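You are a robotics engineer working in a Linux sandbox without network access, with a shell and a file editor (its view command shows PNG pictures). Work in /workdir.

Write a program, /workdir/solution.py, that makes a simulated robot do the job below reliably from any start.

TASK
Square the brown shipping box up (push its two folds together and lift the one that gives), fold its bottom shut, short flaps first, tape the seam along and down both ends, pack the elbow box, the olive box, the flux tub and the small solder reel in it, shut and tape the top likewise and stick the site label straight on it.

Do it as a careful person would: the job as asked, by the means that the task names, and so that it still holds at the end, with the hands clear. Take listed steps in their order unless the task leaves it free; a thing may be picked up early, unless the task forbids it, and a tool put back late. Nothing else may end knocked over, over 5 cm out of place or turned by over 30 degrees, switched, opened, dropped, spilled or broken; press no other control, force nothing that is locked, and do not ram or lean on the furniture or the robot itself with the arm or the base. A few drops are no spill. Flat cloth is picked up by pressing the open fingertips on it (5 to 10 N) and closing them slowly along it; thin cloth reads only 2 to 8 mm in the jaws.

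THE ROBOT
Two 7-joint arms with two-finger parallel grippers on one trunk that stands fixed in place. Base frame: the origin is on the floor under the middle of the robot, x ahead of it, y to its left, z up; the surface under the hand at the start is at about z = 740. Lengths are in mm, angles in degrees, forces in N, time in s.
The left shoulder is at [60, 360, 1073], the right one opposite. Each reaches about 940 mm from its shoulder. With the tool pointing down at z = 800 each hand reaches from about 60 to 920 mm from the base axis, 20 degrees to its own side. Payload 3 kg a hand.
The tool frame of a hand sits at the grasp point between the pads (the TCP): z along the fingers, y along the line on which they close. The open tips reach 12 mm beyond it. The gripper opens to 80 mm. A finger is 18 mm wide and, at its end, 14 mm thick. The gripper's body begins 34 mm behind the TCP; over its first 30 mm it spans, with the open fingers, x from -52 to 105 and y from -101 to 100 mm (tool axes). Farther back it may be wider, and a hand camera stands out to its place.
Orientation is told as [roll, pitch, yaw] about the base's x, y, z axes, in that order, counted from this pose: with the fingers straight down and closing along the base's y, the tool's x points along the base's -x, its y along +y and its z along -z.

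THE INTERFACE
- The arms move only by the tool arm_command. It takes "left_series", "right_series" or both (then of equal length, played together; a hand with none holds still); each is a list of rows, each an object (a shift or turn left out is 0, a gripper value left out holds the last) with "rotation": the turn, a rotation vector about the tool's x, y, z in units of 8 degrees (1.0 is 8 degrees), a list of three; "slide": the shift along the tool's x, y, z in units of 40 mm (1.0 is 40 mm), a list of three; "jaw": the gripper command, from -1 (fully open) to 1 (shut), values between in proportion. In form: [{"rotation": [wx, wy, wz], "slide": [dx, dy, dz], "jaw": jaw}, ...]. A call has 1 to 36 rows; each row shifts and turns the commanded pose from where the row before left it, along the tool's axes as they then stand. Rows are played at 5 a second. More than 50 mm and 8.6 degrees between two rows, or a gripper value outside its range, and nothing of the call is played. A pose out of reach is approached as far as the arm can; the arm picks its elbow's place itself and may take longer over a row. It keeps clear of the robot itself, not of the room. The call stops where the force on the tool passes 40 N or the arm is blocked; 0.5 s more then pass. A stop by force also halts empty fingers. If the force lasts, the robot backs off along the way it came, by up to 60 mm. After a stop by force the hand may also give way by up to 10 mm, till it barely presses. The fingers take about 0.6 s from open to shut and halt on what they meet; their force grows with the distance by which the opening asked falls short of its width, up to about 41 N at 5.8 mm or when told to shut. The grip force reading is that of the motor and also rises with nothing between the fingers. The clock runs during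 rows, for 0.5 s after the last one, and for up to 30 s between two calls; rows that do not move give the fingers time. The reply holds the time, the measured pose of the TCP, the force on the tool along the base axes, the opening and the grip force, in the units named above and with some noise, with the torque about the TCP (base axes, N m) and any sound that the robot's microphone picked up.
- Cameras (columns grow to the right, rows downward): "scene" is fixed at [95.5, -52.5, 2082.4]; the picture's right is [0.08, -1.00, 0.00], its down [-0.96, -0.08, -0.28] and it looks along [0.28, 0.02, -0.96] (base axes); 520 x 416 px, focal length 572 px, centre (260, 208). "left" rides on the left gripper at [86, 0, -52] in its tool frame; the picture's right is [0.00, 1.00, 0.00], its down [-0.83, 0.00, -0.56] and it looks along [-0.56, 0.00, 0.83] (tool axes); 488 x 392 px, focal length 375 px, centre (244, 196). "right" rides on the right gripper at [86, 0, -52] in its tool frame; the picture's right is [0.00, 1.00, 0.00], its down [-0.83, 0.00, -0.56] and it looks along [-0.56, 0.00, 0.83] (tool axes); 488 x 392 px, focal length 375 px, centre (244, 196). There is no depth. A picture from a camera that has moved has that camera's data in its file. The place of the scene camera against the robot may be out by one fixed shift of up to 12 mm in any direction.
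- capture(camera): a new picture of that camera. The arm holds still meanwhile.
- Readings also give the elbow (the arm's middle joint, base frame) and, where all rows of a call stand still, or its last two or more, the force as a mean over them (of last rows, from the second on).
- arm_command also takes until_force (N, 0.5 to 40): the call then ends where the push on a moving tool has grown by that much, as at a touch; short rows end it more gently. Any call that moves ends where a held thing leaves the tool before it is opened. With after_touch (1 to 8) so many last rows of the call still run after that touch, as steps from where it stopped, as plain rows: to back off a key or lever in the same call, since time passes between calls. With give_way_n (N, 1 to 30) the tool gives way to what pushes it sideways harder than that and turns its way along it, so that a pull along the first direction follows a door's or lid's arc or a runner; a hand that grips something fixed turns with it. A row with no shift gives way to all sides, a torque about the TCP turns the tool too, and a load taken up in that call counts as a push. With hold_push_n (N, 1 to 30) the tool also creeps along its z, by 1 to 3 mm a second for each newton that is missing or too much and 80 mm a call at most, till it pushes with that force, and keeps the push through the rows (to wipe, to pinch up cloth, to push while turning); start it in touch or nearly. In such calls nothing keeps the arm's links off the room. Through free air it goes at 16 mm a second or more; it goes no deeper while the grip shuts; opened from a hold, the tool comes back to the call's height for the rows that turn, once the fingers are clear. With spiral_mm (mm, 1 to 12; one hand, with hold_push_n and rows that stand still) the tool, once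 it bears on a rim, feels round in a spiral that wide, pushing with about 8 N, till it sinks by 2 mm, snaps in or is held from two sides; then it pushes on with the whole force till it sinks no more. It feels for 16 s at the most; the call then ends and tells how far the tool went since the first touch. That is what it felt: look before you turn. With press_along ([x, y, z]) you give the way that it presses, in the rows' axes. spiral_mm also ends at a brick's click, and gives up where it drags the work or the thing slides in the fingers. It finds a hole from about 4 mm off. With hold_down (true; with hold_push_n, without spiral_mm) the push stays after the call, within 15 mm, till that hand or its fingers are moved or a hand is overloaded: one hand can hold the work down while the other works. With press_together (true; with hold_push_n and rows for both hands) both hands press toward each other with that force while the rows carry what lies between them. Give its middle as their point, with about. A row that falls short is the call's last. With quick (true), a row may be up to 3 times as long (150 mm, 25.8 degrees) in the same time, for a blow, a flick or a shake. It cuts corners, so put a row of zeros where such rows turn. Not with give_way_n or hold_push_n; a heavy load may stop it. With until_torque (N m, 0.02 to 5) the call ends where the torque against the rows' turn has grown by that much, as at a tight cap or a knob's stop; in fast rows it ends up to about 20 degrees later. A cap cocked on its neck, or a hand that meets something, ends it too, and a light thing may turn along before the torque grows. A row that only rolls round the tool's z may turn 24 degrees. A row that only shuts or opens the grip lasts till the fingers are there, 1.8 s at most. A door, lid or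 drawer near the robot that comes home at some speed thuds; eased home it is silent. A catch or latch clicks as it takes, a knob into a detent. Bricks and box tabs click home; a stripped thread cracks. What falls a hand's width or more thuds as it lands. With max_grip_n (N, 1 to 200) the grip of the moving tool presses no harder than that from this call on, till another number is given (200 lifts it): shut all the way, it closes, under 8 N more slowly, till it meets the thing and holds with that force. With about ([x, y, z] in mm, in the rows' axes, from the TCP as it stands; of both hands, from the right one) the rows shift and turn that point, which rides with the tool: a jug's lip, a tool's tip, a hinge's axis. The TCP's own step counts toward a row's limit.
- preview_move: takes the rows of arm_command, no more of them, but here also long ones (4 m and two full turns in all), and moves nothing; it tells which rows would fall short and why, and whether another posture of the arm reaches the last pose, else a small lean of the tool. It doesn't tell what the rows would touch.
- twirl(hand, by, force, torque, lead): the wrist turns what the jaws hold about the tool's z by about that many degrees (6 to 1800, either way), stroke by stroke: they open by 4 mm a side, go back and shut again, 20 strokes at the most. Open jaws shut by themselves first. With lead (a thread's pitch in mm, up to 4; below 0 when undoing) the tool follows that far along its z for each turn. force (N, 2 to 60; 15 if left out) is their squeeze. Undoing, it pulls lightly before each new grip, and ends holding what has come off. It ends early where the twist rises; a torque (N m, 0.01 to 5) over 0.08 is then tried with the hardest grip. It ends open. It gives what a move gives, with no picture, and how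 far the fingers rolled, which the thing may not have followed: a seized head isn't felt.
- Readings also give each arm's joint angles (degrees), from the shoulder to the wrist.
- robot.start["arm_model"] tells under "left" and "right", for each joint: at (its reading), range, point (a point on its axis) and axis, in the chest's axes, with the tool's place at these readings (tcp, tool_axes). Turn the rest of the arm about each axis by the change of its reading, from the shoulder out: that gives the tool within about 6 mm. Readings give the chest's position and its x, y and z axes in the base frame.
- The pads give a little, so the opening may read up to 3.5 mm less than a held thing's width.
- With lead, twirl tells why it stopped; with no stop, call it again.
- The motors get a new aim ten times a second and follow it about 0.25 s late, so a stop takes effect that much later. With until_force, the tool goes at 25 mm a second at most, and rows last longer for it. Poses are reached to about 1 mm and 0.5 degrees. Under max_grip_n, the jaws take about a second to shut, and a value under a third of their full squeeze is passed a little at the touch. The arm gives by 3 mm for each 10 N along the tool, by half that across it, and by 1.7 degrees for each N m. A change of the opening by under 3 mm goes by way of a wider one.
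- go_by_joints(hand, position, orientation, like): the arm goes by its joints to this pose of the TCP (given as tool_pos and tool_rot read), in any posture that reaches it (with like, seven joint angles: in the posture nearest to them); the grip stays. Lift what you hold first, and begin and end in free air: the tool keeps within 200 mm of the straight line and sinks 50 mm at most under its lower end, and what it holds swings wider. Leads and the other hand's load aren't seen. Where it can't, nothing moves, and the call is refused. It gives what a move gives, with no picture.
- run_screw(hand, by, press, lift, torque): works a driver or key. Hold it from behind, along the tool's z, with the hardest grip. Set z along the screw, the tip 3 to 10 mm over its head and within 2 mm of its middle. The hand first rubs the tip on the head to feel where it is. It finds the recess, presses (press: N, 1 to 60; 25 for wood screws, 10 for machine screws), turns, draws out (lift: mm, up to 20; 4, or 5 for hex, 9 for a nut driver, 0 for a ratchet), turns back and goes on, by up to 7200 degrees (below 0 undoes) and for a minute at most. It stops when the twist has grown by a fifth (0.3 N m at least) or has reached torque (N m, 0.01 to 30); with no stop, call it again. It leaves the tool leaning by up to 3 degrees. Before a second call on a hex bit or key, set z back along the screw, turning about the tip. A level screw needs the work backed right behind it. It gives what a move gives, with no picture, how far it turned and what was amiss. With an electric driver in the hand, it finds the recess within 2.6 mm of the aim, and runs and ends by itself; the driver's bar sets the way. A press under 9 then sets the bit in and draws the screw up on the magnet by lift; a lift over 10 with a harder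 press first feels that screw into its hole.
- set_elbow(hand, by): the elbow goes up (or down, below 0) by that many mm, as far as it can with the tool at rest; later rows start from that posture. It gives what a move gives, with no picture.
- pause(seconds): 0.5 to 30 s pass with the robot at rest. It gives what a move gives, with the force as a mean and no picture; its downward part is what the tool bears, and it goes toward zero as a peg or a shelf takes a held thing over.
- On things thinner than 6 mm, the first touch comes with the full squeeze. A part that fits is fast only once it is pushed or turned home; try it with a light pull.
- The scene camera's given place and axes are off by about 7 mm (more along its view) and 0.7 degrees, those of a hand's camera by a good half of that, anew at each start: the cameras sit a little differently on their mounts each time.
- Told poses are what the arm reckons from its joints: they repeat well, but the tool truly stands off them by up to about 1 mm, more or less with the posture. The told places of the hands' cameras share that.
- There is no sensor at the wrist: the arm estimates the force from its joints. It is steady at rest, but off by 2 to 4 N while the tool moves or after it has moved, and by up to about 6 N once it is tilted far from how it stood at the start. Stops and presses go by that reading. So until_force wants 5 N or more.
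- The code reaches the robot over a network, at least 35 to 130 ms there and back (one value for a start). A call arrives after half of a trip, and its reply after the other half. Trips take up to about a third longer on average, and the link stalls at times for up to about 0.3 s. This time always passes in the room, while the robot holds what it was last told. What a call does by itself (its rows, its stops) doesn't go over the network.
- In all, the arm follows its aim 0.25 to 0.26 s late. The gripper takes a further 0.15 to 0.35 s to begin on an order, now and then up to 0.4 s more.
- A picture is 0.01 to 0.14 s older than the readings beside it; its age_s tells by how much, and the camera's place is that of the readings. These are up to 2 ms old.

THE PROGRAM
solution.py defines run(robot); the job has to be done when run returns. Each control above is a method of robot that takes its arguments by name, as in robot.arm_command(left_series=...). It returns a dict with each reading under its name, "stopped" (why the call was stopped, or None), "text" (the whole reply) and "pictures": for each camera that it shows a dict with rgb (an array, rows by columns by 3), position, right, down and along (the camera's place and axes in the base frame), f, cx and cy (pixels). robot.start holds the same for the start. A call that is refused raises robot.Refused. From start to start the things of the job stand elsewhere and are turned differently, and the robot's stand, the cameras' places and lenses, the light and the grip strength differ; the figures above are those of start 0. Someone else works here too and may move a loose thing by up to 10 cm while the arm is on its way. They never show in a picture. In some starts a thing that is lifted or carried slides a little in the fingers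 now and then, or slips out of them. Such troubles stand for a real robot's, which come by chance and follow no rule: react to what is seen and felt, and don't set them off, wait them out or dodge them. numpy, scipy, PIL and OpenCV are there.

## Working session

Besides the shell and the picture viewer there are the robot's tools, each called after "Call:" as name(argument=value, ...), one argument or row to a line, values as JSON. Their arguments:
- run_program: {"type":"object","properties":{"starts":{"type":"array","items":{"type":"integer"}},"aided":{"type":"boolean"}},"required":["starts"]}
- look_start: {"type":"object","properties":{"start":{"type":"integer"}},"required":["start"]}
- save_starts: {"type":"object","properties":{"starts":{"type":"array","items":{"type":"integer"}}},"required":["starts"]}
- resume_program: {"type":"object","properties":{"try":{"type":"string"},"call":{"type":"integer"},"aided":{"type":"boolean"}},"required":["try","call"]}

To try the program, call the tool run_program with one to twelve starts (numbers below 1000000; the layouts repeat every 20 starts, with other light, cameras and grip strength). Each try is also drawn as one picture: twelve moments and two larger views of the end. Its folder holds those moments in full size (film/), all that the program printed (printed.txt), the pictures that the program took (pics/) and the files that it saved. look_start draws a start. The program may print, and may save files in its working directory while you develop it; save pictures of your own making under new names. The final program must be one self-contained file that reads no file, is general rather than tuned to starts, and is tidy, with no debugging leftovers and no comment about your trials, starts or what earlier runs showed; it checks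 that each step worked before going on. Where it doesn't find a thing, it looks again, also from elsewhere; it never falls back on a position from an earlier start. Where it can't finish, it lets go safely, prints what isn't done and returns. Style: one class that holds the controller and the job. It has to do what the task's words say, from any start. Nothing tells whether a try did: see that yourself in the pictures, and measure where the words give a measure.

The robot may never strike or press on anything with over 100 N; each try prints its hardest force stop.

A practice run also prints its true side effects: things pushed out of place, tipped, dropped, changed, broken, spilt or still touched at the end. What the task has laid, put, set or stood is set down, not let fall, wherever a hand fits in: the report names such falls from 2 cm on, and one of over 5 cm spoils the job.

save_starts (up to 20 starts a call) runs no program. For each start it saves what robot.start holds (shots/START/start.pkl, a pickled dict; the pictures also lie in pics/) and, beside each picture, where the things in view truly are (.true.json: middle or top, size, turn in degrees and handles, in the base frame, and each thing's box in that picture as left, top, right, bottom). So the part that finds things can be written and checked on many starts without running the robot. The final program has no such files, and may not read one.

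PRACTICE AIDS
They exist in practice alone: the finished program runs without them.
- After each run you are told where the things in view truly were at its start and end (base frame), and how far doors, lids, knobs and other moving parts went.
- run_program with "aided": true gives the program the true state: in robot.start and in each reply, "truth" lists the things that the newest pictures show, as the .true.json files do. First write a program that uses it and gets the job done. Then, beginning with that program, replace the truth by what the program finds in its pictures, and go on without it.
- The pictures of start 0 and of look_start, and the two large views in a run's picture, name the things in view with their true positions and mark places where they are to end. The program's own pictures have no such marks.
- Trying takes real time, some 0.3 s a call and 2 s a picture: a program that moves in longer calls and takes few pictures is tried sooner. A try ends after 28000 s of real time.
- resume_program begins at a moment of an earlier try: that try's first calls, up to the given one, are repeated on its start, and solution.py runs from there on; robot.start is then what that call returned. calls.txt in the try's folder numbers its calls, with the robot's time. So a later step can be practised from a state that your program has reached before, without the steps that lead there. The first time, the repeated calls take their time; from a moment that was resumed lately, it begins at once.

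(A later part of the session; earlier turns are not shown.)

```bash
cd /workdir && cat dev/p1.py
```

```text
"""Sets up a shipping box, packs it, tapes it shut and labels it.

Lengths are in mm and angles in degrees. A pose is a pair (position, axes). A place on the table is
[x, y, yaw]. At the box, v points across it away from the robot and u along its seam to the right.
"""
import math

import cv2
import numpy as np
from scipy.ndimage import map_coordinates
from scipy.optimize import minimize
from scipy.spatial.transform import Rotation

HANDS = ('left', 'right')
UP = np.array([0.0, 0.0, 1.0])
FINGERS_DOWN = np.diag([-1.0, 1.0, -1.0])
SHOULDER = {'left': (60, 360), 'right': (60, -360)}
HOME = {'left': (450, 300, 1150), 'right': (450, -500, 1150)}
PLAIN_POSTURE = [0, -15, 0, 130, 0, 60, 0]
ELBOW_BACK = [92, 37, -27, 94, -32, 69, -60]
ELBOW_WIDE = [70, -55, -100, 135, -70, 55, -150]
CLAMPING = {'left': [-40, 45, 75, 135, 125, 35, -80], 'right': [-30, 10, 0, 145, 75, 90, -45]}
REACHING_AHEAD = [30, 10, 15, 120, -90, 40, -150]
CAMERA_IN_TOOL = (86, 0, -52)
FINGERTIP_DEPTH = 101.7
# Where to look from, in turn: so far ahead of, to the left of and farther from where a thing is expected.
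VIEWS = ((0, 0, 0), (0, 0, 120), (-60, 0, 0), (60, 0, 0), (0, 60, 0), (0, -60, 0),
         (-110, 0, 120), (110, 0, 120), (0, 150, 120), (0, -150, 120))
TABLE = 740.0
TABLE_TINT = (-0.13, -0.18)
SAFE_HEIGHT = 1120.0
ATTEMPTS = 4

LONG, SHORT, WALL, FLAP, CARD = 240.0, 170.0, 101.0, 86.0, 3.5
HALF_U, HALF_V = LONG / 2 + CARD, SHORT / 2 + CARD
RIM_INVERTED, RIM_UPRIGHT = TABLE + FLAP + WALL, TABLE + CARD + WALL
TOP_INVERTED, TOP_UPRIGHT = RIM_INVERTED + 2, RIM_UPRIGHT + 1
SPREAD = -22.0
# For each quarter turn of the box: its bottom flaps, the spot (v, z) of the end walls that the fingers hold, the
# angle by which the cameras first stand out towards the robot, the tools' first and last lean, and their opening.
TURNS = {1: ((0, 0), (-10, 52), 60, (28, 28), 50),
         2: ((90, 90), (-52, 15), 60, (28, 28), 50),
         3: ((90, 90), (-40, 60), 90, (10, 39), 36)}

# The gun as it lies: x towards its nose, z up, from the middle of its outline.
GUN_LEVEL = 769.0
GUN_GRIP = (-127.0, -17.5, 0.0)
GUN_CORE = (33.0, 9.0, 27.0)
GUN_ROLLER = (141.0, -50.0, 0.0)
GUN_REACH = GUN_ROLLER[0] - GUN_GRIP[0]
ROLLER_RADIUS = 12.6
ROLLER_ON_WALL = HALF_U + ROLLER_RADIUS
GUN_HANGING = np.array([[0.0, 0.0, 1.0], [0.0, -1.0, 0.0], [1.0, 0.0, 0.0]])
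GUN_IN_LINE = 66.0
NEAREST_GRIP = 312.0
TAIL = 45.0
END_LEAN = -82.0
WEAK_GRIP, FEEBLE_GRIP, JAB_SLIDE = 31.0, 25.0, 3.0
PADS_GIVE, GAP_PER_DEGREE, MOST_PRISED = 1.8, 0.36, 18.0

TRAY_FLOOR, TRAY_RIM = 744.0, 752.0
# name: length, width, height, what marks its top, place across the box, the item that it stands on
ITEMS = {
    'elbow box': (76, 48, 40, 'blue', 40, None),
    'olive box': (54, 40, 32, 'yellow', -32, None),
    'flux tub': (52, 52, 40, 'red', 33, 'elbow box'),
    'small solder reel': (52, 52, 30, 'hole', -29, 'olive box'),
}
REEL_HOLE = 13.0
LABEL_LENGTH, LABEL_WIDTH, LABEL_LEVEL, LABEL_ACROSS = 114.0, 76.0, 815.0, -43.0


class Trouble(Exception):
    """A step did not go as it should."""


def vec(*values):
    return np.array(values, float)


def sind(angle):
    return math.sin(math.radians(angle))


def cosd(angle):
    return math.cos(math.radians(angle))


def wrap(angle, period=360):
    return (angle + period / 2) % period - period / 2


def turned(axis, angle):
    return Rotation.from_rotvec(np.asarray(axis, float) * math.radians(angle)).as_matrix()


def tool_axes(along, camera_side):
    """The axes of a tool whose fingers point one way while its camera stands out to another."""
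    z = along / np.linalg.norm(along)
    x = camera_side - (camera_side @ z) * z
    x = x / np.linalg.norm(x)
    return np.column_stack([x, np.cross(z, x), z])


def touching(point, axes, spot):
    """The pose that brings a spot of the tool to a point."""
    return point - axes @ vec(*spot), axes


def shifted(pose, shift):
    return pose[0] + shift, pose[1]


def box_frame(place, height):
    """The middle of a place at some height, with its directions u and v."""
    v = vec(cosd(place[2]), sind(place[2]), 0)
    return vec(place[0], place[1], height), np.cross(v, UP), v


def block(xs, ys, zs):
    return np.array([(x, y, z) for x in xs for y in ys for z in zs], float)


def drum(x, y, radius, zs):
    return np.array([(x + radius * cosd(a), y + radius * sind(a), z) for a in range(0, 360, 15) for z in zs])


def ring(x, y, radius, half_width, zs):
    return [drum(x + radius * cosd(a), y + radius * sind(a), half_width, zs) for a in range(0, 360, 20)]


def carton(quarters, bottom, top):
    """The squared box on the table as a shape.

    It has been rolled away from the robot by so many quarter turns from upright; bottom and top
    are the angles by which its (short, long) flaps are folded in.
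    """
    plates = []
    for reach, span, order, kind in ((HALF_U, HALF_V, [1, 0, 2], 0), (HALF_V, HALF_U, [0, 1, 2], 1)):
        for side in (1, -1):
            plates.append(block([side * reach], [-span, span], [-WALL / 2, WALL / 2])[:, order])
            for end, angle in ((-1, bottom[kind]), (1, top[kind])):
                hinge = WALL / 2 + CARD * sind(angle)
                edges = ((reach, hinge), (reach - FLAP * sind(angle), hinge + FLAP * cosd(angle)))
                plates.append(np.array([(side * a, b, end * z) for a, z in edges
                                        for b in (4 - span, span - 4)])[:, order])
    plates = np.array(plates) @ turned((0, 1, 0), 90 * quarters).T
    return {'brown': list(plates + UP * (TABLE - plates[..., 2].min()))}


def item_top(name, level=TRAY_FLOOR):
    length, width, height, colour = ITEMS[name][:4]
    z = [level + height]
    if colour == 'hole':
        return {colour: [drum(0, 0, REEL_HOLE / 2, z)], 'glossy green': ring(0, 0, REEL_HOLE, 2, z)}
    if length == width:
        return {colour: [drum(0, 0, width / 2, z)]}
    ends = [-length / 2, length / 2]
    return {colour: [block(ends, [1, width / 2], z)], 'white': [block(ends, [-width / 2, 1], z)]}


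def item_outline(name, place):
    length, width = ITEMS[name][:2]
    return outline(drum(0, 0, width / 2, [0]) if length == width else
                   block([-length / 2, length / 2], [-width / 2, width / 2], [0]), place)


def label_sheet(level):
    return {'white': [block([-LABEL_LENGTH / 2, LABEL_LENGTH / 2], [-LABEL_WIDTH / 2, LABEL_WIDTH / 2], [level])]}


def outline(corners, place):
    return ((corners @ turned(UP, place[2]).T)[:, :2] + place[:2]).astype(np.float32)


def depth_in(corners, point):
    """How deep a point lies within an outline; below 0 outside."""
    return cv2.pointPolygonTest(cv2.convexHull(corners), (float(point[0]), float(point[1])), True)


def hand_underside(gap):
    return np.vstack([block([-31, 31], np.linspace(-101, 101, 9), [-34]), block([-52], [-17, 17], [-45, -62, -80]),
                      block([45, 65, 85, 105], [-20, 20], [-37]), block([-9, 9], [-gap / 2 - 14, gap / 2 + 14], [12])])


# A shape names, for each colour, the convex pieces that show it.
FLAT_BOX = {'brown': [block([-136, 136], [-205, 205], [TABLE + 8])]}
LABEL_ON_FEEDER = {**label_sheet(LABEL_LEVEL), 'dark': [block([62, 80], [-50, 50], [812])]
                   + [block([-15, 62], [side * 43, side * 54], [812]) for side in (1, -1)]}
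GUN_OUTLINE = np.vstack([drum(33, 9, 55, [0]), block([-153, -90], [-28, -7], [0]), drum(141, -50, 13, [0])[::3]])
LYING_GUN = {'red': [drum(33, 9, 38, [797]), block([-153, -24], [-28, -7], [754, 785])],
             'brown': ring(33, 9, 47, 6, [794])}


class Packer:
    def __init__(self, robot):
        self.robot = robot
        self.readings = {}
        self.rips = 0
        self.note(robot.start)
        self.aim = {hand: self.pose(hand) for hand in HANDS}
        self.mount_error = {hand: np.zeros(3) for hand in HANDS}
        self.sight_error = {hand: np.zeros(2) for hand in HANDS}
        self.colour_cast = {hand: np.zeros(2) for hand in HANDS}
        self.view = None
        self.box = None
        self.gun = None
        self.gun_home = None
        self.elbow_room = None
        self.label = None
        self.items = {}
        self.lying_place = None
        self.work_place = None
        self.roller_in_tool = None
        self.gun_in_tool = None
        self.core_size = None
        self.handle_width = None
        self.release = None

    # ---------------------------------------------------------------- moving

    def note(self, reply):
        self.readings.update(reply)
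        self.rips += sum(line.count('rip') for line in reply['text'].splitlines() if line.startswith('heard'))
        return reply

    def pose(self, hand):
        turn = Rotation.from_euler('xyz', self.readings[hand + '_tool_rot'], degrees=True).as_matrix()
        return vec(*self.readings[hand + '_tool_pos']), turn @ FINGERS_DOWN

    def force(self, hand):
        return vec(*self.readings[hand + '_ft_force'])

    def opening(self, hand):
        return self.readings[hand + '_finger_gap']

    def pause(self, seconds):
        self.note(self.robot.pause(seconds=seconds))

    def grip(self, hand, gap, squeeze=200):
        rows = [{'jaw': 1 - gap / 40}] + [{}] * 3
        for _ in range(2):
            if not self.note(self.robot.arm_command(**{hand + '_series': rows}, max_grip_n=squeeze))['stopped']:
                break

    def rows_through(self, ways, step, turn):
        """Rows that lead each hand from its commanded pose through its list of poses, in step."""
        rows = {hand: [] for hand in ways}
        at = {hand: self.aim[hand] for hand in ways}
        for k in range(max(map(len, ways.values()))):
            goals = {hand: way[min(k, len(way) - 1)] for hand, way in ways.items()}
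            shifts = {hand: goals[hand][0] - at[hand][0] for hand in ways}
            turns = {hand: Rotation.from_matrix(at[hand][1].T @ goals[hand][1]).as_rotvec() for hand in ways}
            count = math.ceil(max([0.5] + [np.linalg.norm(shifts[hand]) / step for hand in ways]
                                  + [math.degrees(np.linalg.norm(turns[hand])) / turn for hand in ways]))
            for hand in ways:
                for i in range(count):
                    axes = at[hand][1] @ Rotation.from_rotvec(turns[hand] * i / count).as_matrix()
                    rows[hand].append({'slide': (axes.T @ shifts[hand] / count / 40).tolist(),
                                       'rotation': (np.degrees(turns[hand]) / count / 8).tolist()})
            at = goals
        return rows

    def attempt(self, left=None, right=None, step=45, turn=8, gap=None, pressing=False, **options):
        """Moves through lists of poses and tells whether the hands got to the end.

        A hand that is pressing goes on from its commanded pose, a free one from its measured pose.
        """
        ways = {hand: way for hand, way in zip(HANDS, (left, right)) if way}
        if not pressing:
            self.aim.update({hand: self.pose(hand) for hand in ways})
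        rows = self.rows_through(ways, step, turn)
        if gap is not None:
            for series in rows.values():
                series[0]['jaw'] = 1 - gap / 40
        for first in range(0, max(map(len, rows.values())), 36):
            part = {hand + '_series': series[first:first + 36] for hand, series in rows.items()}
            reply = self.note(self.robot.arm_command(**part, **options))
            if reply['stopped'] or 'out of reach' in reply['text']:
                self.aim.update({hand: self.pose(hand) for hand in ways})
                if 'left the tool' in (reply['stopped'] or ''):
                    raise Trouble('what was held slipped out of the fingers')
                return False
        self.aim.update({hand: way[-1] for hand, way in ways.items()})
        return True

    def move(self, *ways, **options):
        if not self.attempt(*ways, **options):
            raise Trouble(self.readings['stopped'] or 'a pose was out of reach')

    def move_both(self, pairs, **options):
        self.move([pair[0] for pair in pairs], [pair[1] for pair in pairs], **options)

    @staticmethod
    def tilt_and_yaw(axes, near):
        """Splits an orientation into a tilt and a yaw, which is counted within half a turn of a given one."""
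        hinge = np.cross(-UP, axes[:, 2])
        size = np.linalg.norm(hinge)
        tilt = hinge / max(size, 1e-9) * math.atan2(size, -axes[2, 2])
        level = Rotation.from_rotvec(-tilt).as_matrix() @ axes @ FINGERS_DOWN
        return np.append(tilt, near + wrap(math.degrees(math.atan2(level[1, 0], level[0, 0])) - near))

    def way_over(self, hand, goal, height):
        """Up to a height, across while the wrist turns the way that it can, and down to a pose."""
        sense = 1 if hand == 'left' else -1
        rolled = sense * (self.readings[hand + '_joint angles'][6] - 30)
        ends = [np.concatenate([position[:2], [max(position[2], height)], self.tilt_and_yaw(axes, near)])
                for (position, axes), near in ((self.pose(hand), rolled), (goal, -sense * 75))]
        return [(at[:3], Rotation.from_rotvec(at[3:6]).as_matrix() @ turned(UP, at[6]) @ FINGERS_DOWN)
                for at in np.linspace(*ends, 7)] + [goal]

    def travel(self, left=None, right=None, height=SAFE_HEIGHT, gap=None):
        goals = {hand: goal for hand, goal in zip(HANDS, (left, right)) if goal}
        if self.attempt(**{hand: self.way_over(hand, goal, height) for hand, goal in goals.items()}, gap=gap):
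            return
        if self.readings['stopped']:
            raise Trouble(self.readings['stopped'])
        for hand, goal in goals.items():
            way = self.way_over(hand, goal, height)
            if self.attempt(**{hand: way}):
                continue
            self.swing(hand, way[-2])
            self.move(**{hand: [goal]})

    def swing(self, hand, pose, **options):
        orientation = Rotation.from_matrix(pose[1] @ FINGERS_DOWN).as_euler('xyz', degrees=True)
        try:
            self.note(self.robot.go_by_joints(hand=hand, position=pose[0].tolist(),
                                              orientation=orientation.tolist(), **options))
        except self.robot.Refused as refusal:
            raise Trouble(f'the {hand} hand found no way: {refusal}') from refusal

    def reach(self, hand, pose, posture):
        """Takes a hand to a pose in free air, if it can with its arm in a certain posture."""
        try:
            self.swing(hand, pose, like=posture)
        except Trouble:
            self.travel(**{hand: pose})

    def raise_elbow(self, hand, height):
        missing = height - self.readings[hand + '_elbow'][2]
        if missing > 20:
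            self.note(self.robot.set_elbow(hand=hand, by=missing))

    def unwind(self, hand):
        """Brings an arm whose shoulder or elbow has wound up back into its plain posture."""
        joints = self.readings[hand + '_joint angles']
        if max(abs(joints[0]), abs(joints[2]), 2 * abs(joints[4])) > 60:
            self.swing(hand, self.pose(hand), like=PLAIN_POSTURE)
< truncated lines 350-386 >
...55:75]))
            if not len(rows) or rows.min() == 0 or columns.max() > 135:
                return
            pads.append((columns.max(), rows.min() + 270))
        (left_reach, left_top), (right_reach, right_top) = pads
        if abs(left_top - right_top) < 7:
            focal, middle_x, middle_y = (pictures[-1][key] for key in ('f', 'cx', 'cy'))
            depth = focal * 80 / (2 * middle_x - left_reach - right_reach - 1)
            self.mount_error[hand] = vec((right_reach - left_reach) / 2 * depth / focal,
                                         32.2 - ((left_top + right_top) / 2 - middle_y) * depth / focal,
                                         FINGERTIP_DEPTH - depth)

    def capture(self, hand):
        return self.robot.capture(camera=hand)['pictures'][hand]

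    def develop(self, hand, picture):
        """A picture with its camera's corrected place and, for each colour, how surely each pixel has it."""
        axes = np.column_stack([picture[key] for key in ('right', 'down', 'along')])
        gains = np.exp(-np.insert(self.colour_cast[hand], 1, 0))
        rgb = np.minimum((cv2.GaussianBlur(picture['rgb'], (0, 0), 0.8) + 4.0) * gains, 259 * gains.min())
        red, blue = np.log(rgb[..., 0] / rgb[..., 1]), np.log(rgb[..., 2] / rgb[..., 1])
        value = rgb.max(2) / np.percentile(rgb.max(2), 99.5)

        def surely(*margins):
            return np.clip(np.min(margins, 0), -1, 1).astype(np.float32)

        plain = 4 - np.hypot(red, blue) / 0.07
        colours = {
            'brown': surely((red - 0.06) / 0.08, (-0.27 - blue) / 0.07, (0.85 - red) / 0.1),
            'table': surely((-0.02 - red) / 0.05, (-0.06 - blue) / 0.05, (red + 0.4) / 0.1),
            'red': surely((red - 0.25) / 0.15, (red + blue - 0.15) / 0.15, (blue + 0.4) / 0.1),
            'blue': surely((blue - red - 0.25) / 0.12, blue / 0.05, (value - 0.6) / 0.1),
            'yellow': surely((-0.1 - blue) / 0.08, (0.04 - 0.25 * blue - red) / 0.06, (red + 0.11) / 0.05,
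                             (value - 0.6) / 0.1),
            'hole': surely((0.58 - value / cv2.morphologyEx(value, cv2.MORPH_CLOSE, np.ones((25, 25)))) / 0.15),
            'glossy green': surely(np.maximum(-0.08 - red, value - 0.8) / 0.1, (value - 0.13) / 0.05),
            'dark': surely((0.55 - value) / 0.1, plain),
            'white': surely((value - 0.6) / 0.38, plain),
        }
        for name in ('blue', 'yellow', 'white'):
            colours[name] = cv2.morphologyEx(colours[name], cv2.MORPH_CLOSE, np.ones((7, 7)))
        offset = self.mount_error[hand] - np.append(self.sight_error[hand], 0) * FINGERTIP_DEPTH
        return {'position': vec(*picture['position']) + axes @ offset, 'axes': axes, 'focal': picture['f'],
                'middle': vec(picture['cx'], picture['cy']) - 0.5 - self.sight_error[hand] * picture['f'],
                'colours': colours, 'warmth': red - blue, 'brightness': np.log(rgb[..., 1])}

    def look(self, hand):
        self.view = self.develop(hand, self.capture(hand))
        return self.view

    @staticmethod
    def viewpoint(hand, point, distance, slant=19, around=0):
        """The pose from which a hand's camera sees a point, from the side of that arm's shoulder or around it."""
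        azimuth = around + math.degrees(math.atan2(point[1] - SHOULDER[hand][1], point[0] - SHOULDER[hand][0]))
        axes = turned(UP, azimuth) @ turned((0, 1, 0), 15) @ FINGERS_DOWN
        sight = turned(UP, azimuth) @ vec(sind(slant), 0, -cosd(slant))
        return touching(point - sight * distance, axes, CAMERA_IN_TOOL)

    def look_from(self, hand, viewpoint):
        """Looks from a viewpoint, or from as near to it as the hand gets."""
        try:
            self.travel(**{hand: viewpoint}, height=min(SAFE_HEIGHT, viewpoint[0][2] + 80), gap=80)
        except Trouble:
            if self.readings['stopped']:
                raise
        return self.look(hand)

    @staticmethod
    def pixels(view, points):
        seen = (points - view['position']) @ view['axes']
        return view['middle'] + view['focal'] * seen[..., :2] / np.maximum(seen[..., 2:], 1)

    def sample(self, layer, points):
        """The values of a layer of the last picture at some points in space; 0 outside of the picture."""
        return map_coordinates(layer, self.pixels(self.view, points).T[::-1], order=1)

    @staticmethod
    def on_level(view, pixels, level):
        rays = np.column_stack([(pixels - view['middle']) / view['focal'], np.ones(len(pixels))]) @ view['axes'].T
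        return view['position'] + rays * ((level - view['position'][2]) / np.minimum(rays[:, 2:], -0.05))

    def overlap(self, view, shape, origin, axes):
        """The sum of a picture's agreement with a shape over the shape's pixels, and their number."""
        total = count = 0
        for colour, pieces in shape.items():
            mask = np.zeros(view['colours'][colour].shape, np.uint8)
            for piece in pieces:
                corners = np.clip(self.pixels(view, piece @ axes.T + origin), -4000, 4000)
                cv2.fillConvexPoly(mask, cv2.convexHull(np.round(corners * 16).astype(np.int32)), 1, shift=4)
            area = cv2.countNonZero(mask)
            total += cv2.mean(view['colours'][colour], mask)[0] * area
            count += area
        return total, count

    def agreement(self, view, shape, place):
        return self.overlap(view, shape, vec(place[0], place[1], 0), turned(UP, place[2]))

    @staticmethod
    def climb(gain, start, steps):
        for scale in (1.0, 0.4):
            simplex = np.vstack([start, start + np.diag(steps) * scale])
            start = minimize(lambda x: -gain(x), start, method='Nelder-Mead',
                             options={'initial_simplex': simplex, 'xatol': 0.1, 'fatol': 1e9, 'maxfev': 150}).x
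        return start

    def fit(self, view, shape, guess):
        """The place near a guess where a shape agrees best with a picture, and how well (1 at best)."""
        place = self.climb(lambda p: self.agreement(view, shape, p)[0], vec(*guess), (8, 8, 5))
        total, count = self.agreement(view, shape, place)
        return place, total / max(count, 50)

    def spot(self, view, shape, yaws, least=0.6):
        """Searches a whole picture for a shape, from the patches that have its first piece's colour and size."""
        colour, pieces = next(iter(shape.items()))
        single = colour != 'brown'
        corners = pieces[0] if single else np.vstack(pieces)
        size = cv2.contourArea(cv2.convexHull(corners[:, :2].astype(np.float32)))
        level, middle = corners[:, 2].max(), corners.mean(0)
        mask = (view['colours'][colour] > (0.6 if colour == 'white' else 0)).astype(np.uint8)
        mask = cv2.morphologyEx(mask, cv2.MORPH_OPEN, np.ones((3, 3)))
        best, quality = None, least
        for border in cv2.findContours(mask, cv2.RETR_LIST, cv2.CHAIN_APPROX_SIMPLE)[0]:
            patch = cv2.convexHull(self.on_level(view, border[:, 0], level)[:, :2].astype(np.float32))
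            cut_off = border.min() == 0 or (border[:, 0] >= vec(*mask.shape[::-1]) - 1).any()
            if (single and cut_off) or not 0.45 < cv2.contourArea(patch) / size < (1.9 if single else 4):
                continue
            centre = vec(*cv2.minAreaRect(patch)[0], 0)
            guesses = [np.append((centre - turned(UP, yaw) @ middle)[:2], yaw) for yaw in yaws]
            place, match = self.fit(view, shape, max(guesses, key=lambda p: self.agreement(view, shape, p)[0]))
            if match > quality and self.agreement(view, {colour: pieces}, place)[0] > 0:
                best, quality = place, match
        return best

    def recognise(self, view, shapes, yaws):
        """The place of a thing in a picture, if it shows there, and which of some shapes fits it best."""
        place = next((place for place in (self.spot(view, shape, yaws) for shape in shapes) if place is not None), None)
        if place is None:
            return None, None
        places = [self.fit(view, shape, place)[0] for shape in shapes]
        best = int(np.argmax([self.agreement(view, *pair)[0] for pair in zip(shapes, places)]))
        return places[best], best

    def find(self, name, hand, shapes, guess, distance, yaws, slant=19):
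        """Looks at where a thing is expected, and round about if it is not there, and recognises it."""
        target = vec(guess[0], guess[1], max(piece[:, 2].max() for pieces in shapes[0].values() for piece in pieces))
        for _ in range(4):
            for ahead, aside, farther in VIEWS:
                pose = self.viewpoint(hand, target + vec(ahead, aside, 0), distance + farther, slant)
                place, which = self.recognise(self.look_from(hand, pose), shapes, yaws)
                if place is not None and math.dist(place[:2], target[:2]) > 0.12 * distance:
                    target[:2] = place[:2]
                    break
                if place is not None and not farther:
                    return place, which
            else:
                break
        raise Trouble(f'the {name} was not found')

    def still_there(self, hand, shape, place):
        """A last look before the fingers go down, since someone may have moved the thing."""
        view = self.look(hand)
        total, count = self.agreement(view, shape, place)
        seen, match = self.fit(view, shape, place)
        gained = self.agreement(view, shape, seen)[0] - total
        return match > 0 and (gained < 0.04 * count or math.dist(seen[:2], place[:2]) < 12)

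    def find_box(self, *shapes, distance=370):
        """Finds the box and tells which of some shapes it has."""
        self.box, which = self.find('box', 'right', shapes, self.box, distance, range(-40, 41, 10))
        return which

    def expect_box(self, *shapes):
        if self.find_box(*shapes):
            raise Trouble('the box does not look as it should')

    def find_gun(self):
        self.gun = self.find('tape gun', 'right', [LYING_GUN], self.gun, 420, range(-60, 61, 8))[0]
        self.gun[2] = wrap(self.gun[2])

    def find_item(self, name):
        self.items[name] = self.find(name, 'left', [item_top(name)], self.items[name], 280, range(0, 360, 15), 6)[0]

    def find_label(self):
        self.label = self.find('label', 'left', [LABEL_ON_FEEDER], self.label, 330, range(-40, 41, 10), 12)[0]

    def align_camera(self, hand, shape, place, level, around):
        """Finds how a camera is tilted on its mount: seen from two sides, a thing must lie at one place."""
        point = vec(place[0], place[1], level)
        places, levers = [], []
        for angle in (0, around):
            view = self.look_from(hand, self.viewpoint(hand, point, 380, 22, angle))
            seen, match = self.fit(view, shape, place)
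            if match < 0.5:
                return
            axes, distance = view['axes'], np.linalg.norm(point - view['position'])
            places.append(seen[:2])
            levers.append((distance - FINGERTIP_DEPTH) * (axes - np.outer(axes[:, 2], axes[2] / axes[2, 2]))[:2, :2])
        if abs(np.linalg.det(levers[0] - levers[1])) > 250 ** 2:
            tilt = np.linalg.solve(levers[0] - levers[1], places[1] - places[0])
            if np.linalg.norm(tilt) < math.radians(2):
                self.sight_error[hand] += tilt

    def align_cameras(self):
        self.find_gun()
        self.align_camera('right', LYING_GUN, self.gun, 797, 130)
        self.go_home('right')
        self.find_label()
        self.align_camera('left', LABEL_ON_FEEDER, self.label, LABEL_LEVEL, -130)

    def survey(self):
        """Looks the table over, and chooses where to lay the squared box and where to work on it."""
        axes = turned((0, 1, 0), 15) @ FINGERS_DOWN
        sought = {'box': (FLAT_BOX, range(-40, 41, 10)), 'tape gun': (LYING_GUN, range(-60, 61, 8)),
                  'label': (LABEL_ON_FEEDER, range(-40, 41, 10))}
        sought.update({name: (item_top(name), range(0, 360, 15)) for name in ITEMS})
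        rounds = (((330, 150), (330, -470)), ((440, 260), (380, -230)), ((470, 40), (480, -480)),
                  ((330, 330), (520, -230)), ((380, 40), (400, -650)))
        pictures = {hand: [self.robot.start['pictures'][hand]] for hand in HANDS}
        found, edges = {}, []
        for number, cameras in enumerate(rounds):
            self.travel(*(touching(vec(x, y, 1270), axes, CAMERA_IN_TOOL) for x, y in cameras), gap=80)
            for hand in HANDS:
                pictures[hand].append(self.capture(hand))
                self.calibrate(hand, pictures[hand])
                view = self.develop(hand, pictures[hand][-1])
                if number == 0:
                    rows = np.nonzero((view['colours']['table'][:, 120:-120] > 0).mean(1) > 0.3)[0]
                    edges += [self.on_level(view, np.array([[view['middle'][0], row]]), TABLE)[0, 0] for row in rows[:1]]
                for name, (shape, yaws) in sought.items():
                    if name not in found and (hand == 'right') == (name in ('box', 'tape gun')):
                        place = self.spot(view, shape, yaws)
                        if place is not None:
                            found[name] = place
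            if number and len(found) > 3 and all(name in found or name in ITEMS for name in sought):
                break
        else:
            raise Trouble('not found: ' + ', '.join(name for name in sought if name not in found))
        self.box, self.gun, self.label = found['box'], found['tape gun'], found['label']
        among_items = np.mean([found[name] for name in ITEMS if name in found], 0)
        self.items = {name: found.get(name, among_items) for name in ITEMS}
        for name in ITEMS:
            if name not in found:
                self.find_item(name)
        self.align_cameras()
        nearest = outline(FLAT_BOX['brown'][0], self.box)[:, 0].min()
        x = max([490.0] + [min(edge, nearest) + 115 for edge in edges])
        beside = [place[1] - 65 for place in self.items.values()]
        beside += [corner[1] for corner in self.feeder_outline() if corner[0] < x + 180]
        y = float(np.clip(min(beside) - HALF_U - 35, -200, -160))
        self.work_place = vec(x, y, 0)

    def feeder_outline(self):
        return outline(block(np.linspace(-57, 86, 6), [-60, 60], [0]), self.label)

    def obstacles(self, but=None):
        """The things to the left of the box, each as an outline with the height of its top."""
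        things = [(item_outline(name, place), TRAY_FLOOR + ITEMS[name][2])
                  for name, place in self.items.items() if name != but]
        return things + [(self.feeder_outline(), LABEL_LEVEL)]

    @staticmethod
    def clearance(pose, gap, obstacles):
        points = hand_underside(gap) @ pose[1].T + pose[0]
        return min(max(point[2] - top, -depth_in(corners, point)) for corners, top in obstacles for point in points)
```

```bash
cd /workdir && sed -n 322,365p dev/p1.py && cat dev/p2.py
```

```text
            self.swing(hand, way[-2])
            self.move(**{hand: [goal]})

    def swing(self, hand, pose, **options):
        orientation = Rotation.from_matrix(pose[1] @ FINGERS_DOWN).as_euler('xyz', degrees=True)
        try:
            self.note(self.robot.go_by_joints(hand=hand, position=pose[0].tolist(),
                                              orientation=orientation.tolist(), **options))
        except self.robot.Refused as refusal:
            raise Trouble(f'the {hand} hand found no way: {refusal}') from refusal

    def reach(self, hand, pose, posture):
        """Takes a hand to a pose in free air, if it can with its arm in a certain posture."""
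        try:
            self.swing(hand, pose, like=posture)
        except Trouble:
            self.travel(**{hand: pose})

    def raise_elbow(self, hand, height):
        missing = height - self.readings[hand + '_elbow'][2]
        if missing > 20:
            self.note(self.robot.set_elbow(hand=hand, by=missing))

    def unwind(self, hand):
        """Brings an arm whose shoulder or elbow has wound up back into its plain posture."""
        joints = self.readings[hand + '_joint angles']
        if max(abs(joints[0]), abs(joints[2]), 2 * abs(joints[4])) > 60:
            self.swing(hand, self.pose(hand), like=PLAIN_POSTURE)

    def go_home(self, *hands):
        self.travel(**{hand: (vec(*HOME[hand]), FINGERS_DOWN) for hand in hands or HANDS})
        for hand in hands or HANDS:
            self.unwind(hand)

    def withdraw(self, step=15, **shifts):
        """Shifts hands from where they stand, as far as they get."""
        self.attempt(**{hand: [shifted(self.pose(hand), shift)] for hand, shift in shifts.items()}, step=step)

    def let_go(self):
        """Puts down what the hands hold, lifts them from wherever a step left them and takes them home."""
        if self.release:
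            self.release()
            self.release = None
        self.withdraw(**{hand: UP * np.clip(SAFE_HEIGHT - self.pose(hand)[0][2], 0, 200) for hand in HANDS})
    # ---------------------------------------------------------------- squaring and turning the box

    @staticmethod
    def on_folds(place, opened, lift, squeeze, leans, slope=None):
        """Both hands at the two folds of the tube.

        Its wall creases are opened by an angle, its lower crease is lifted off the table, and its lower
        long wall has a slope (by default the one that keeps the folds level). Once the tube is open, that
        crease stays in one place, since it would jam if it had to slide on the table.
        """
        middle, u, _ = box_frame(place, TABLE + 4 + lift)
        if slope is None:
            slope = math.degrees(math.atan2(SHORT * sind(opened), LONG + SHORT * cosd(opened)))
        left = LONG * (-u * cosd(slope) + UP * sind(slope))
        right = SHORT * (u * cosd(opened - slope) + UP * sind(opened - slope))
        crease = middle + u * np.interp(opened, (30, 85), (-(left + right) @ u / 2, 108))
        inward = squeeze - 3 * sind(min(opened, 90))
        deep = np.interp(opened, (10, 30, 60, 120), (4, 3, 3, -6))
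        return (touching(crease + left + u * inward, tool_axes(u * sind(leans[0]) - UP * cosd(leans[0]), -u),
                         (-9, 0, 10)),
                touching(crease + right - u * inward, tool_axes(-u * sind(leans[1]) - UP * cosd(leans[1]), u),
                         (-9, 0, deep)))

    def make_room(self):
        """Moves the gun and slides the flat box aside, as far as that is needed for the hands to fit beside it."""
        tray = np.append(np.mean(list(self.items.values()), 0)[:2], self.items['olive box'][2])
        obstacles = self.obstacles() + [(outline(block([-108, 108], [-108, 108], [0]), tray), TRAY_RIM)]
        way = box_frame((0, 0, min(self.box[2], 0)), 0)[1]
        for shift in range(0, 61, 10):
            goal = self.box + way * shift
            if self.clearance(self.on_folds(goal, 2, 0, -5, (0, -8), 0)[0], 50, obstacles) > 3:
                break
        self.lying_place = vec(self.work_place[0], np.clip(goal[1], -240, -130), 0)
        self.elbow_room = np.vstack([outline(block([-136, 136], [-212, 0], [0]), goal),
                                     outline(block([-105, 105], [-255], [0]), goal),
                                     outline(block([-110, 110], [-260], [0]), self.lying_place)])
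        self.ready_gun()
        if shift:
            above = vec(self.box[0], self.box[1], TABLE + 40), turned(UP, self.box[2] + 90) @ FINGERS_DOWN
            self.travel(right=above, gap=50)
            self.attempt(right=[shifted(above, -UP * 30)], step=3, until_force=6)
            pressed = shifted(self.pose('right'), -UP * 2)
            self.move(right=[pressed, shifted(pressed, way * (shift + 3))], step=4)
            self.move(right=[shifted(self.aim['right'], UP * 40)], step=10, pressing=True)

    def part_hands(self):
        """Sets down the box that is held between the hands."""
        self.attempt(*([shifted(self.pose(hand), -UP * 40)] for hand in HANDS), step=2, until_force=6)
        self.withdraw(5, left=vec(0, 22, 3), right=vec(0, -22, 3))

    def square_up(self):
        """Squeezes the flat box open between its folds, overbends its creases and lays it down square."""
        self.go_home('left')
        if self.find_box(FLAT_BOX, carton(1, (0, 0), (0, 0)), distance=480):
            return
        self.make_room()
        self.find_box(FLAT_BOX, distance=480)
        flat = self.box

        def held_flat(lift, squeeze):
            return self.on_folds(flat, 2, lift, squeeze, (0, -8), None if lift else 0)

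        def opening(angle):
            place = flat + (self.lying_place - flat) * np.clip((angle - 25) / 55, 0, 1)
            leans = (max(np.interp(angle, (20, 80), (0, 22)), 1.05 * angle - 95),
                     np.interp(angle, (20, 60, 100), (-8, 8, 0)))
            return self.on_folds(place, angle, np.interp(angle, (10, 45, 80, 100), (45, 25, 20, 2)),
                                 np.interp(angle, (60, 100), (4, 1)), leans)

        beside = held_flat(0, -6)
        self.travel(*(shifted(pose, UP * 110) for pose in beside), gap=50)
        if not self.still_there('right', FLAT_BOX, flat):
            raise Trouble('the box has been moved')
        self.move_both([[shifted(pose, UP * 50) for pose in beside]], step=25)
        self.move_both([[shifted(pose, UP * 6) for pose in beside]], step=4, until_force=10)
        if not self.attempt(*([pose] for pose in beside), step=1, until_force=10):
            if self.pose('left')[0][2] > beside[0][0][2] + 2.5:
                raise Trouble('the fingers did not get down beside the box')
        self.release = self.part_hands
        self.move_both([held_flat(0, 1.5)], step=4, pressing=True)
        self.move_both([held_flat(45, 1.5), held_flat(45, 3), held_flat(45, 4)], step=10, pressing=True)
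        self.move_both([opening(angle) for angle in np.arange(4, 131, 3)], pressing=True)
        self.pause(8)
        laying = ((130, 44, 41, 0), (115, 40, 40, 0), (100, 34, 40, -5), (90, 26, 38, -10), (87, 16, 36, -10),
                  (86, 9, 34, -10), (85, 4, 28, -10))
        self.move_both([self.on_folds(self.lying_place, angle, 1, 2, leans, slope)
                        for angle, slope, *leans in laying], step=10, pressing=True)
        apart = vec(0, 15, 6)
        self.move([shifted(self.aim['left'], apart), shifted(self.aim['left'], vec(0, 20, 200))],
                  [shifted(self.aim['right'], vec(0, -30, 6)), shifted(self.aim['right'], vec(0, -40, 60))],
                  step=15, pressing=True)
        self.box, self.release = self.lying_place, None
        self.go_home('left')
        self.expect_box(carton(1, (0, 0), (0, 0)), FLAT_BOX)

    @staticmethod
    def on_end_walls(quarters, place, angle, lift, half):
        """Both hands at the end walls of the box, which is rolled on by an angle from so many quarter turns."""
        bottom, spot, first, leans, _ = TURNS[quarters]
        corners = np.vstack(carton(quarters, bottom, (0, 0))['brown'])
        corners -= UP * corners[:4, 2].mean()
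        roll = turned((0, 1, 0), angle)
        middle, u, v = box_frame(place, TABLE + lift - (corners @ roll.T)[:, 2].min())
        across, _, high = roll @ vec(spot[0], 0, spot[1])
        camera_side = UP * cosd(first - angle) - v * sind(first - angle)
        lean = np.interp(angle, (0, 90), leans)
        return [touching(middle + v * across + UP * high - side * u * half,
                         tool_axes(side * u * cosd(lean) - camera_side * sind(lean), camera_side), (9, 0, 12))
                for side in (1, -1)]

    def quarter_turn(self, quarters, goal):
        """Clamps the box by its end walls and rolls it a quarter turn away from the robot onto a new place.

        The hands rise as they clamp: a tube that leans grows taller as it is squared, and would jam on the table.
        """
        bottom, *_, gap = TURNS[quarters]
        before, after = carton(quarters, bottom, (0, 0)), carton(quarters + 1, bottom, (0, 0))
        if self.find_box(before, after):
            return
        start = self.box

        def clamp(angle, lift, half):
            place = start + (goal - start) * np.clip((angle - 15) / 65, 0, 1)
            return self.on_end_walls(quarters, place, angle, lift, half)

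        tight = HALF_U - 9
        for hand, pose in zip(HANDS, clamp(0, 220, 170)):
            self.reach(hand, pose, CLAMPING[hand])
        self.move_both([clamp(0, 100, 150), clamp(0, 0, 150)], step=30, gap=gap)
        self.raise_elbow('left', 1310)
        self.move_both([clamp(0, 0, HALF_U + 10)], step=10)
        self.release = self.part_hands
        self.move_both([clamp(0, 3, HALF_U), clamp(0, 9, HALF_U - 4), clamp(0, 16, tight)], step=3, pressing=True)
        self.move_both([clamp(angle, 20, tight) for angle in range(0, 91, 5)], step=20, pressing=True)
        self.move_both([clamp(90, -1, tight)], step=5, pressing=True)
        self.pause(2)
        self.move_both([clamp(90, -1, HALF_U + 4)], step=3, pressing=True)
        self.box, self.release = goal, None
        self.move_both([clamp(90, 0, 140), clamp(90, 130, 160)], step=25)
        self.go_home()
        self.expect_box(after, before)

    # ---------------------------------------------------------------- flaps

    def on_short_flaps(self, rim, angle, lift=0):
        """Both open hands with their inner fingers on the short flaps, their cameras clear of the long ones."""
        middle, u, v = box_frame(self.box, rim - 4)
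        radius = np.interp(angle, (0, 15, 90, 105), (75, 72, 36, 34))
        inward = radius * sind(angle) - CARD * cosd(angle) - np.interp(angle, (80, 100), (7, -7))
        height = radius * cosd(angle) + CARD * sind(angle) + lift
        return [touching(middle - side * u * (LONG / 2 - inward) + UP * height,
                         tool_axes(-UP, -v * cosd(12) - side * u * sind(12)), (0, -side * 47, 12)) for side in (1, -1)]

    def on_long_flaps(self, rim, angle, lift=0, inside=False):
        """Both shut hands on the long flaps, the left one on the near flap."""
        middle, u, v = box_frame(self.box, rim)
        radius = np.interp(angle, (0, 90), (72, 60))
        inward = radius * sind(angle) + (12 if inside else -12 - CARD * cosd(angle))
        height = radius * cosd(angle) + (0 if inside else CARD * sind(angle)) + lift
        return [touching(middle - side * (v * (SHORT / 2 - inward) + u * (45 + lift / 2)) + UP * height,
                         tool_axes(side * u * sind(20) - UP * cosd(20), -side * u), (9, 0, 12)) for side in (1, -1)]

    def fold_flaps(self, rim, long_flaps_at):
        """Overbends the short flaps so that they stay down, then folds the long ones over them."""
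        for overbend in (156, 162, 166):
            self.travel(*self.on_short_flaps(rim, -15, 50), gap=80)
            self.move_both([self.on_short_flaps(rim, -15)], step=25)
            self.move_both([self.on_short_flaps(rim, angle) for angle in [*range(0, 150, 15), overbend]],
                           step=15, pressing=True)
            self.pause(10)
            self.move_both([self.on_short_flaps(rim, 125), self.on_short_flaps(rim, 90, 10),
                            self.on_short_flaps(rim, 90, 130)], step=25, pressing=True)
            first = long_flaps_at - 14
            self.travel(*self.on_long_flaps(rim, first, 50), gap=0)
            self.move_both([self.on_long_flaps(rim, angle) for angle in np.arange(first, 1, 7)], step=20)
            if self.attempt(*zip(*(self.on_long_flaps(rim, angle) for angle in (10, 20, 30, 40))),
                            pressing=True, until_force=15):
                break
            self.move_both([self.on_long_flaps(rim, first), self.on_long_flaps(rim, first, 60)], step=20)
        else:
            raise Trouble('the long flaps catch on the short ones')
        self.move_both([self.on_long_flaps(rim, angle) for angle in (50, 60, 75, 88, 93)], step=15, pressing=True)
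        self.pause(10)
        self.move_both([self.on_long_flaps(rim, 60), self.on_long_flaps(rim, 30), self.on_long_flaps(rim, 20, 60)],
                       step=20, pressing=True)
        self.go_home()

    def fold_bottom(self):
        shapes = [carton(2, flaps, (0, 0)) for flaps in ((0, 0), (88, 0), (88, 52))]
        if self.find_box(*shapes) < 2:
            self.fold_flaps(RIM_INVERTED, 0)
            self.expect_box(*shapes[::-1])
```

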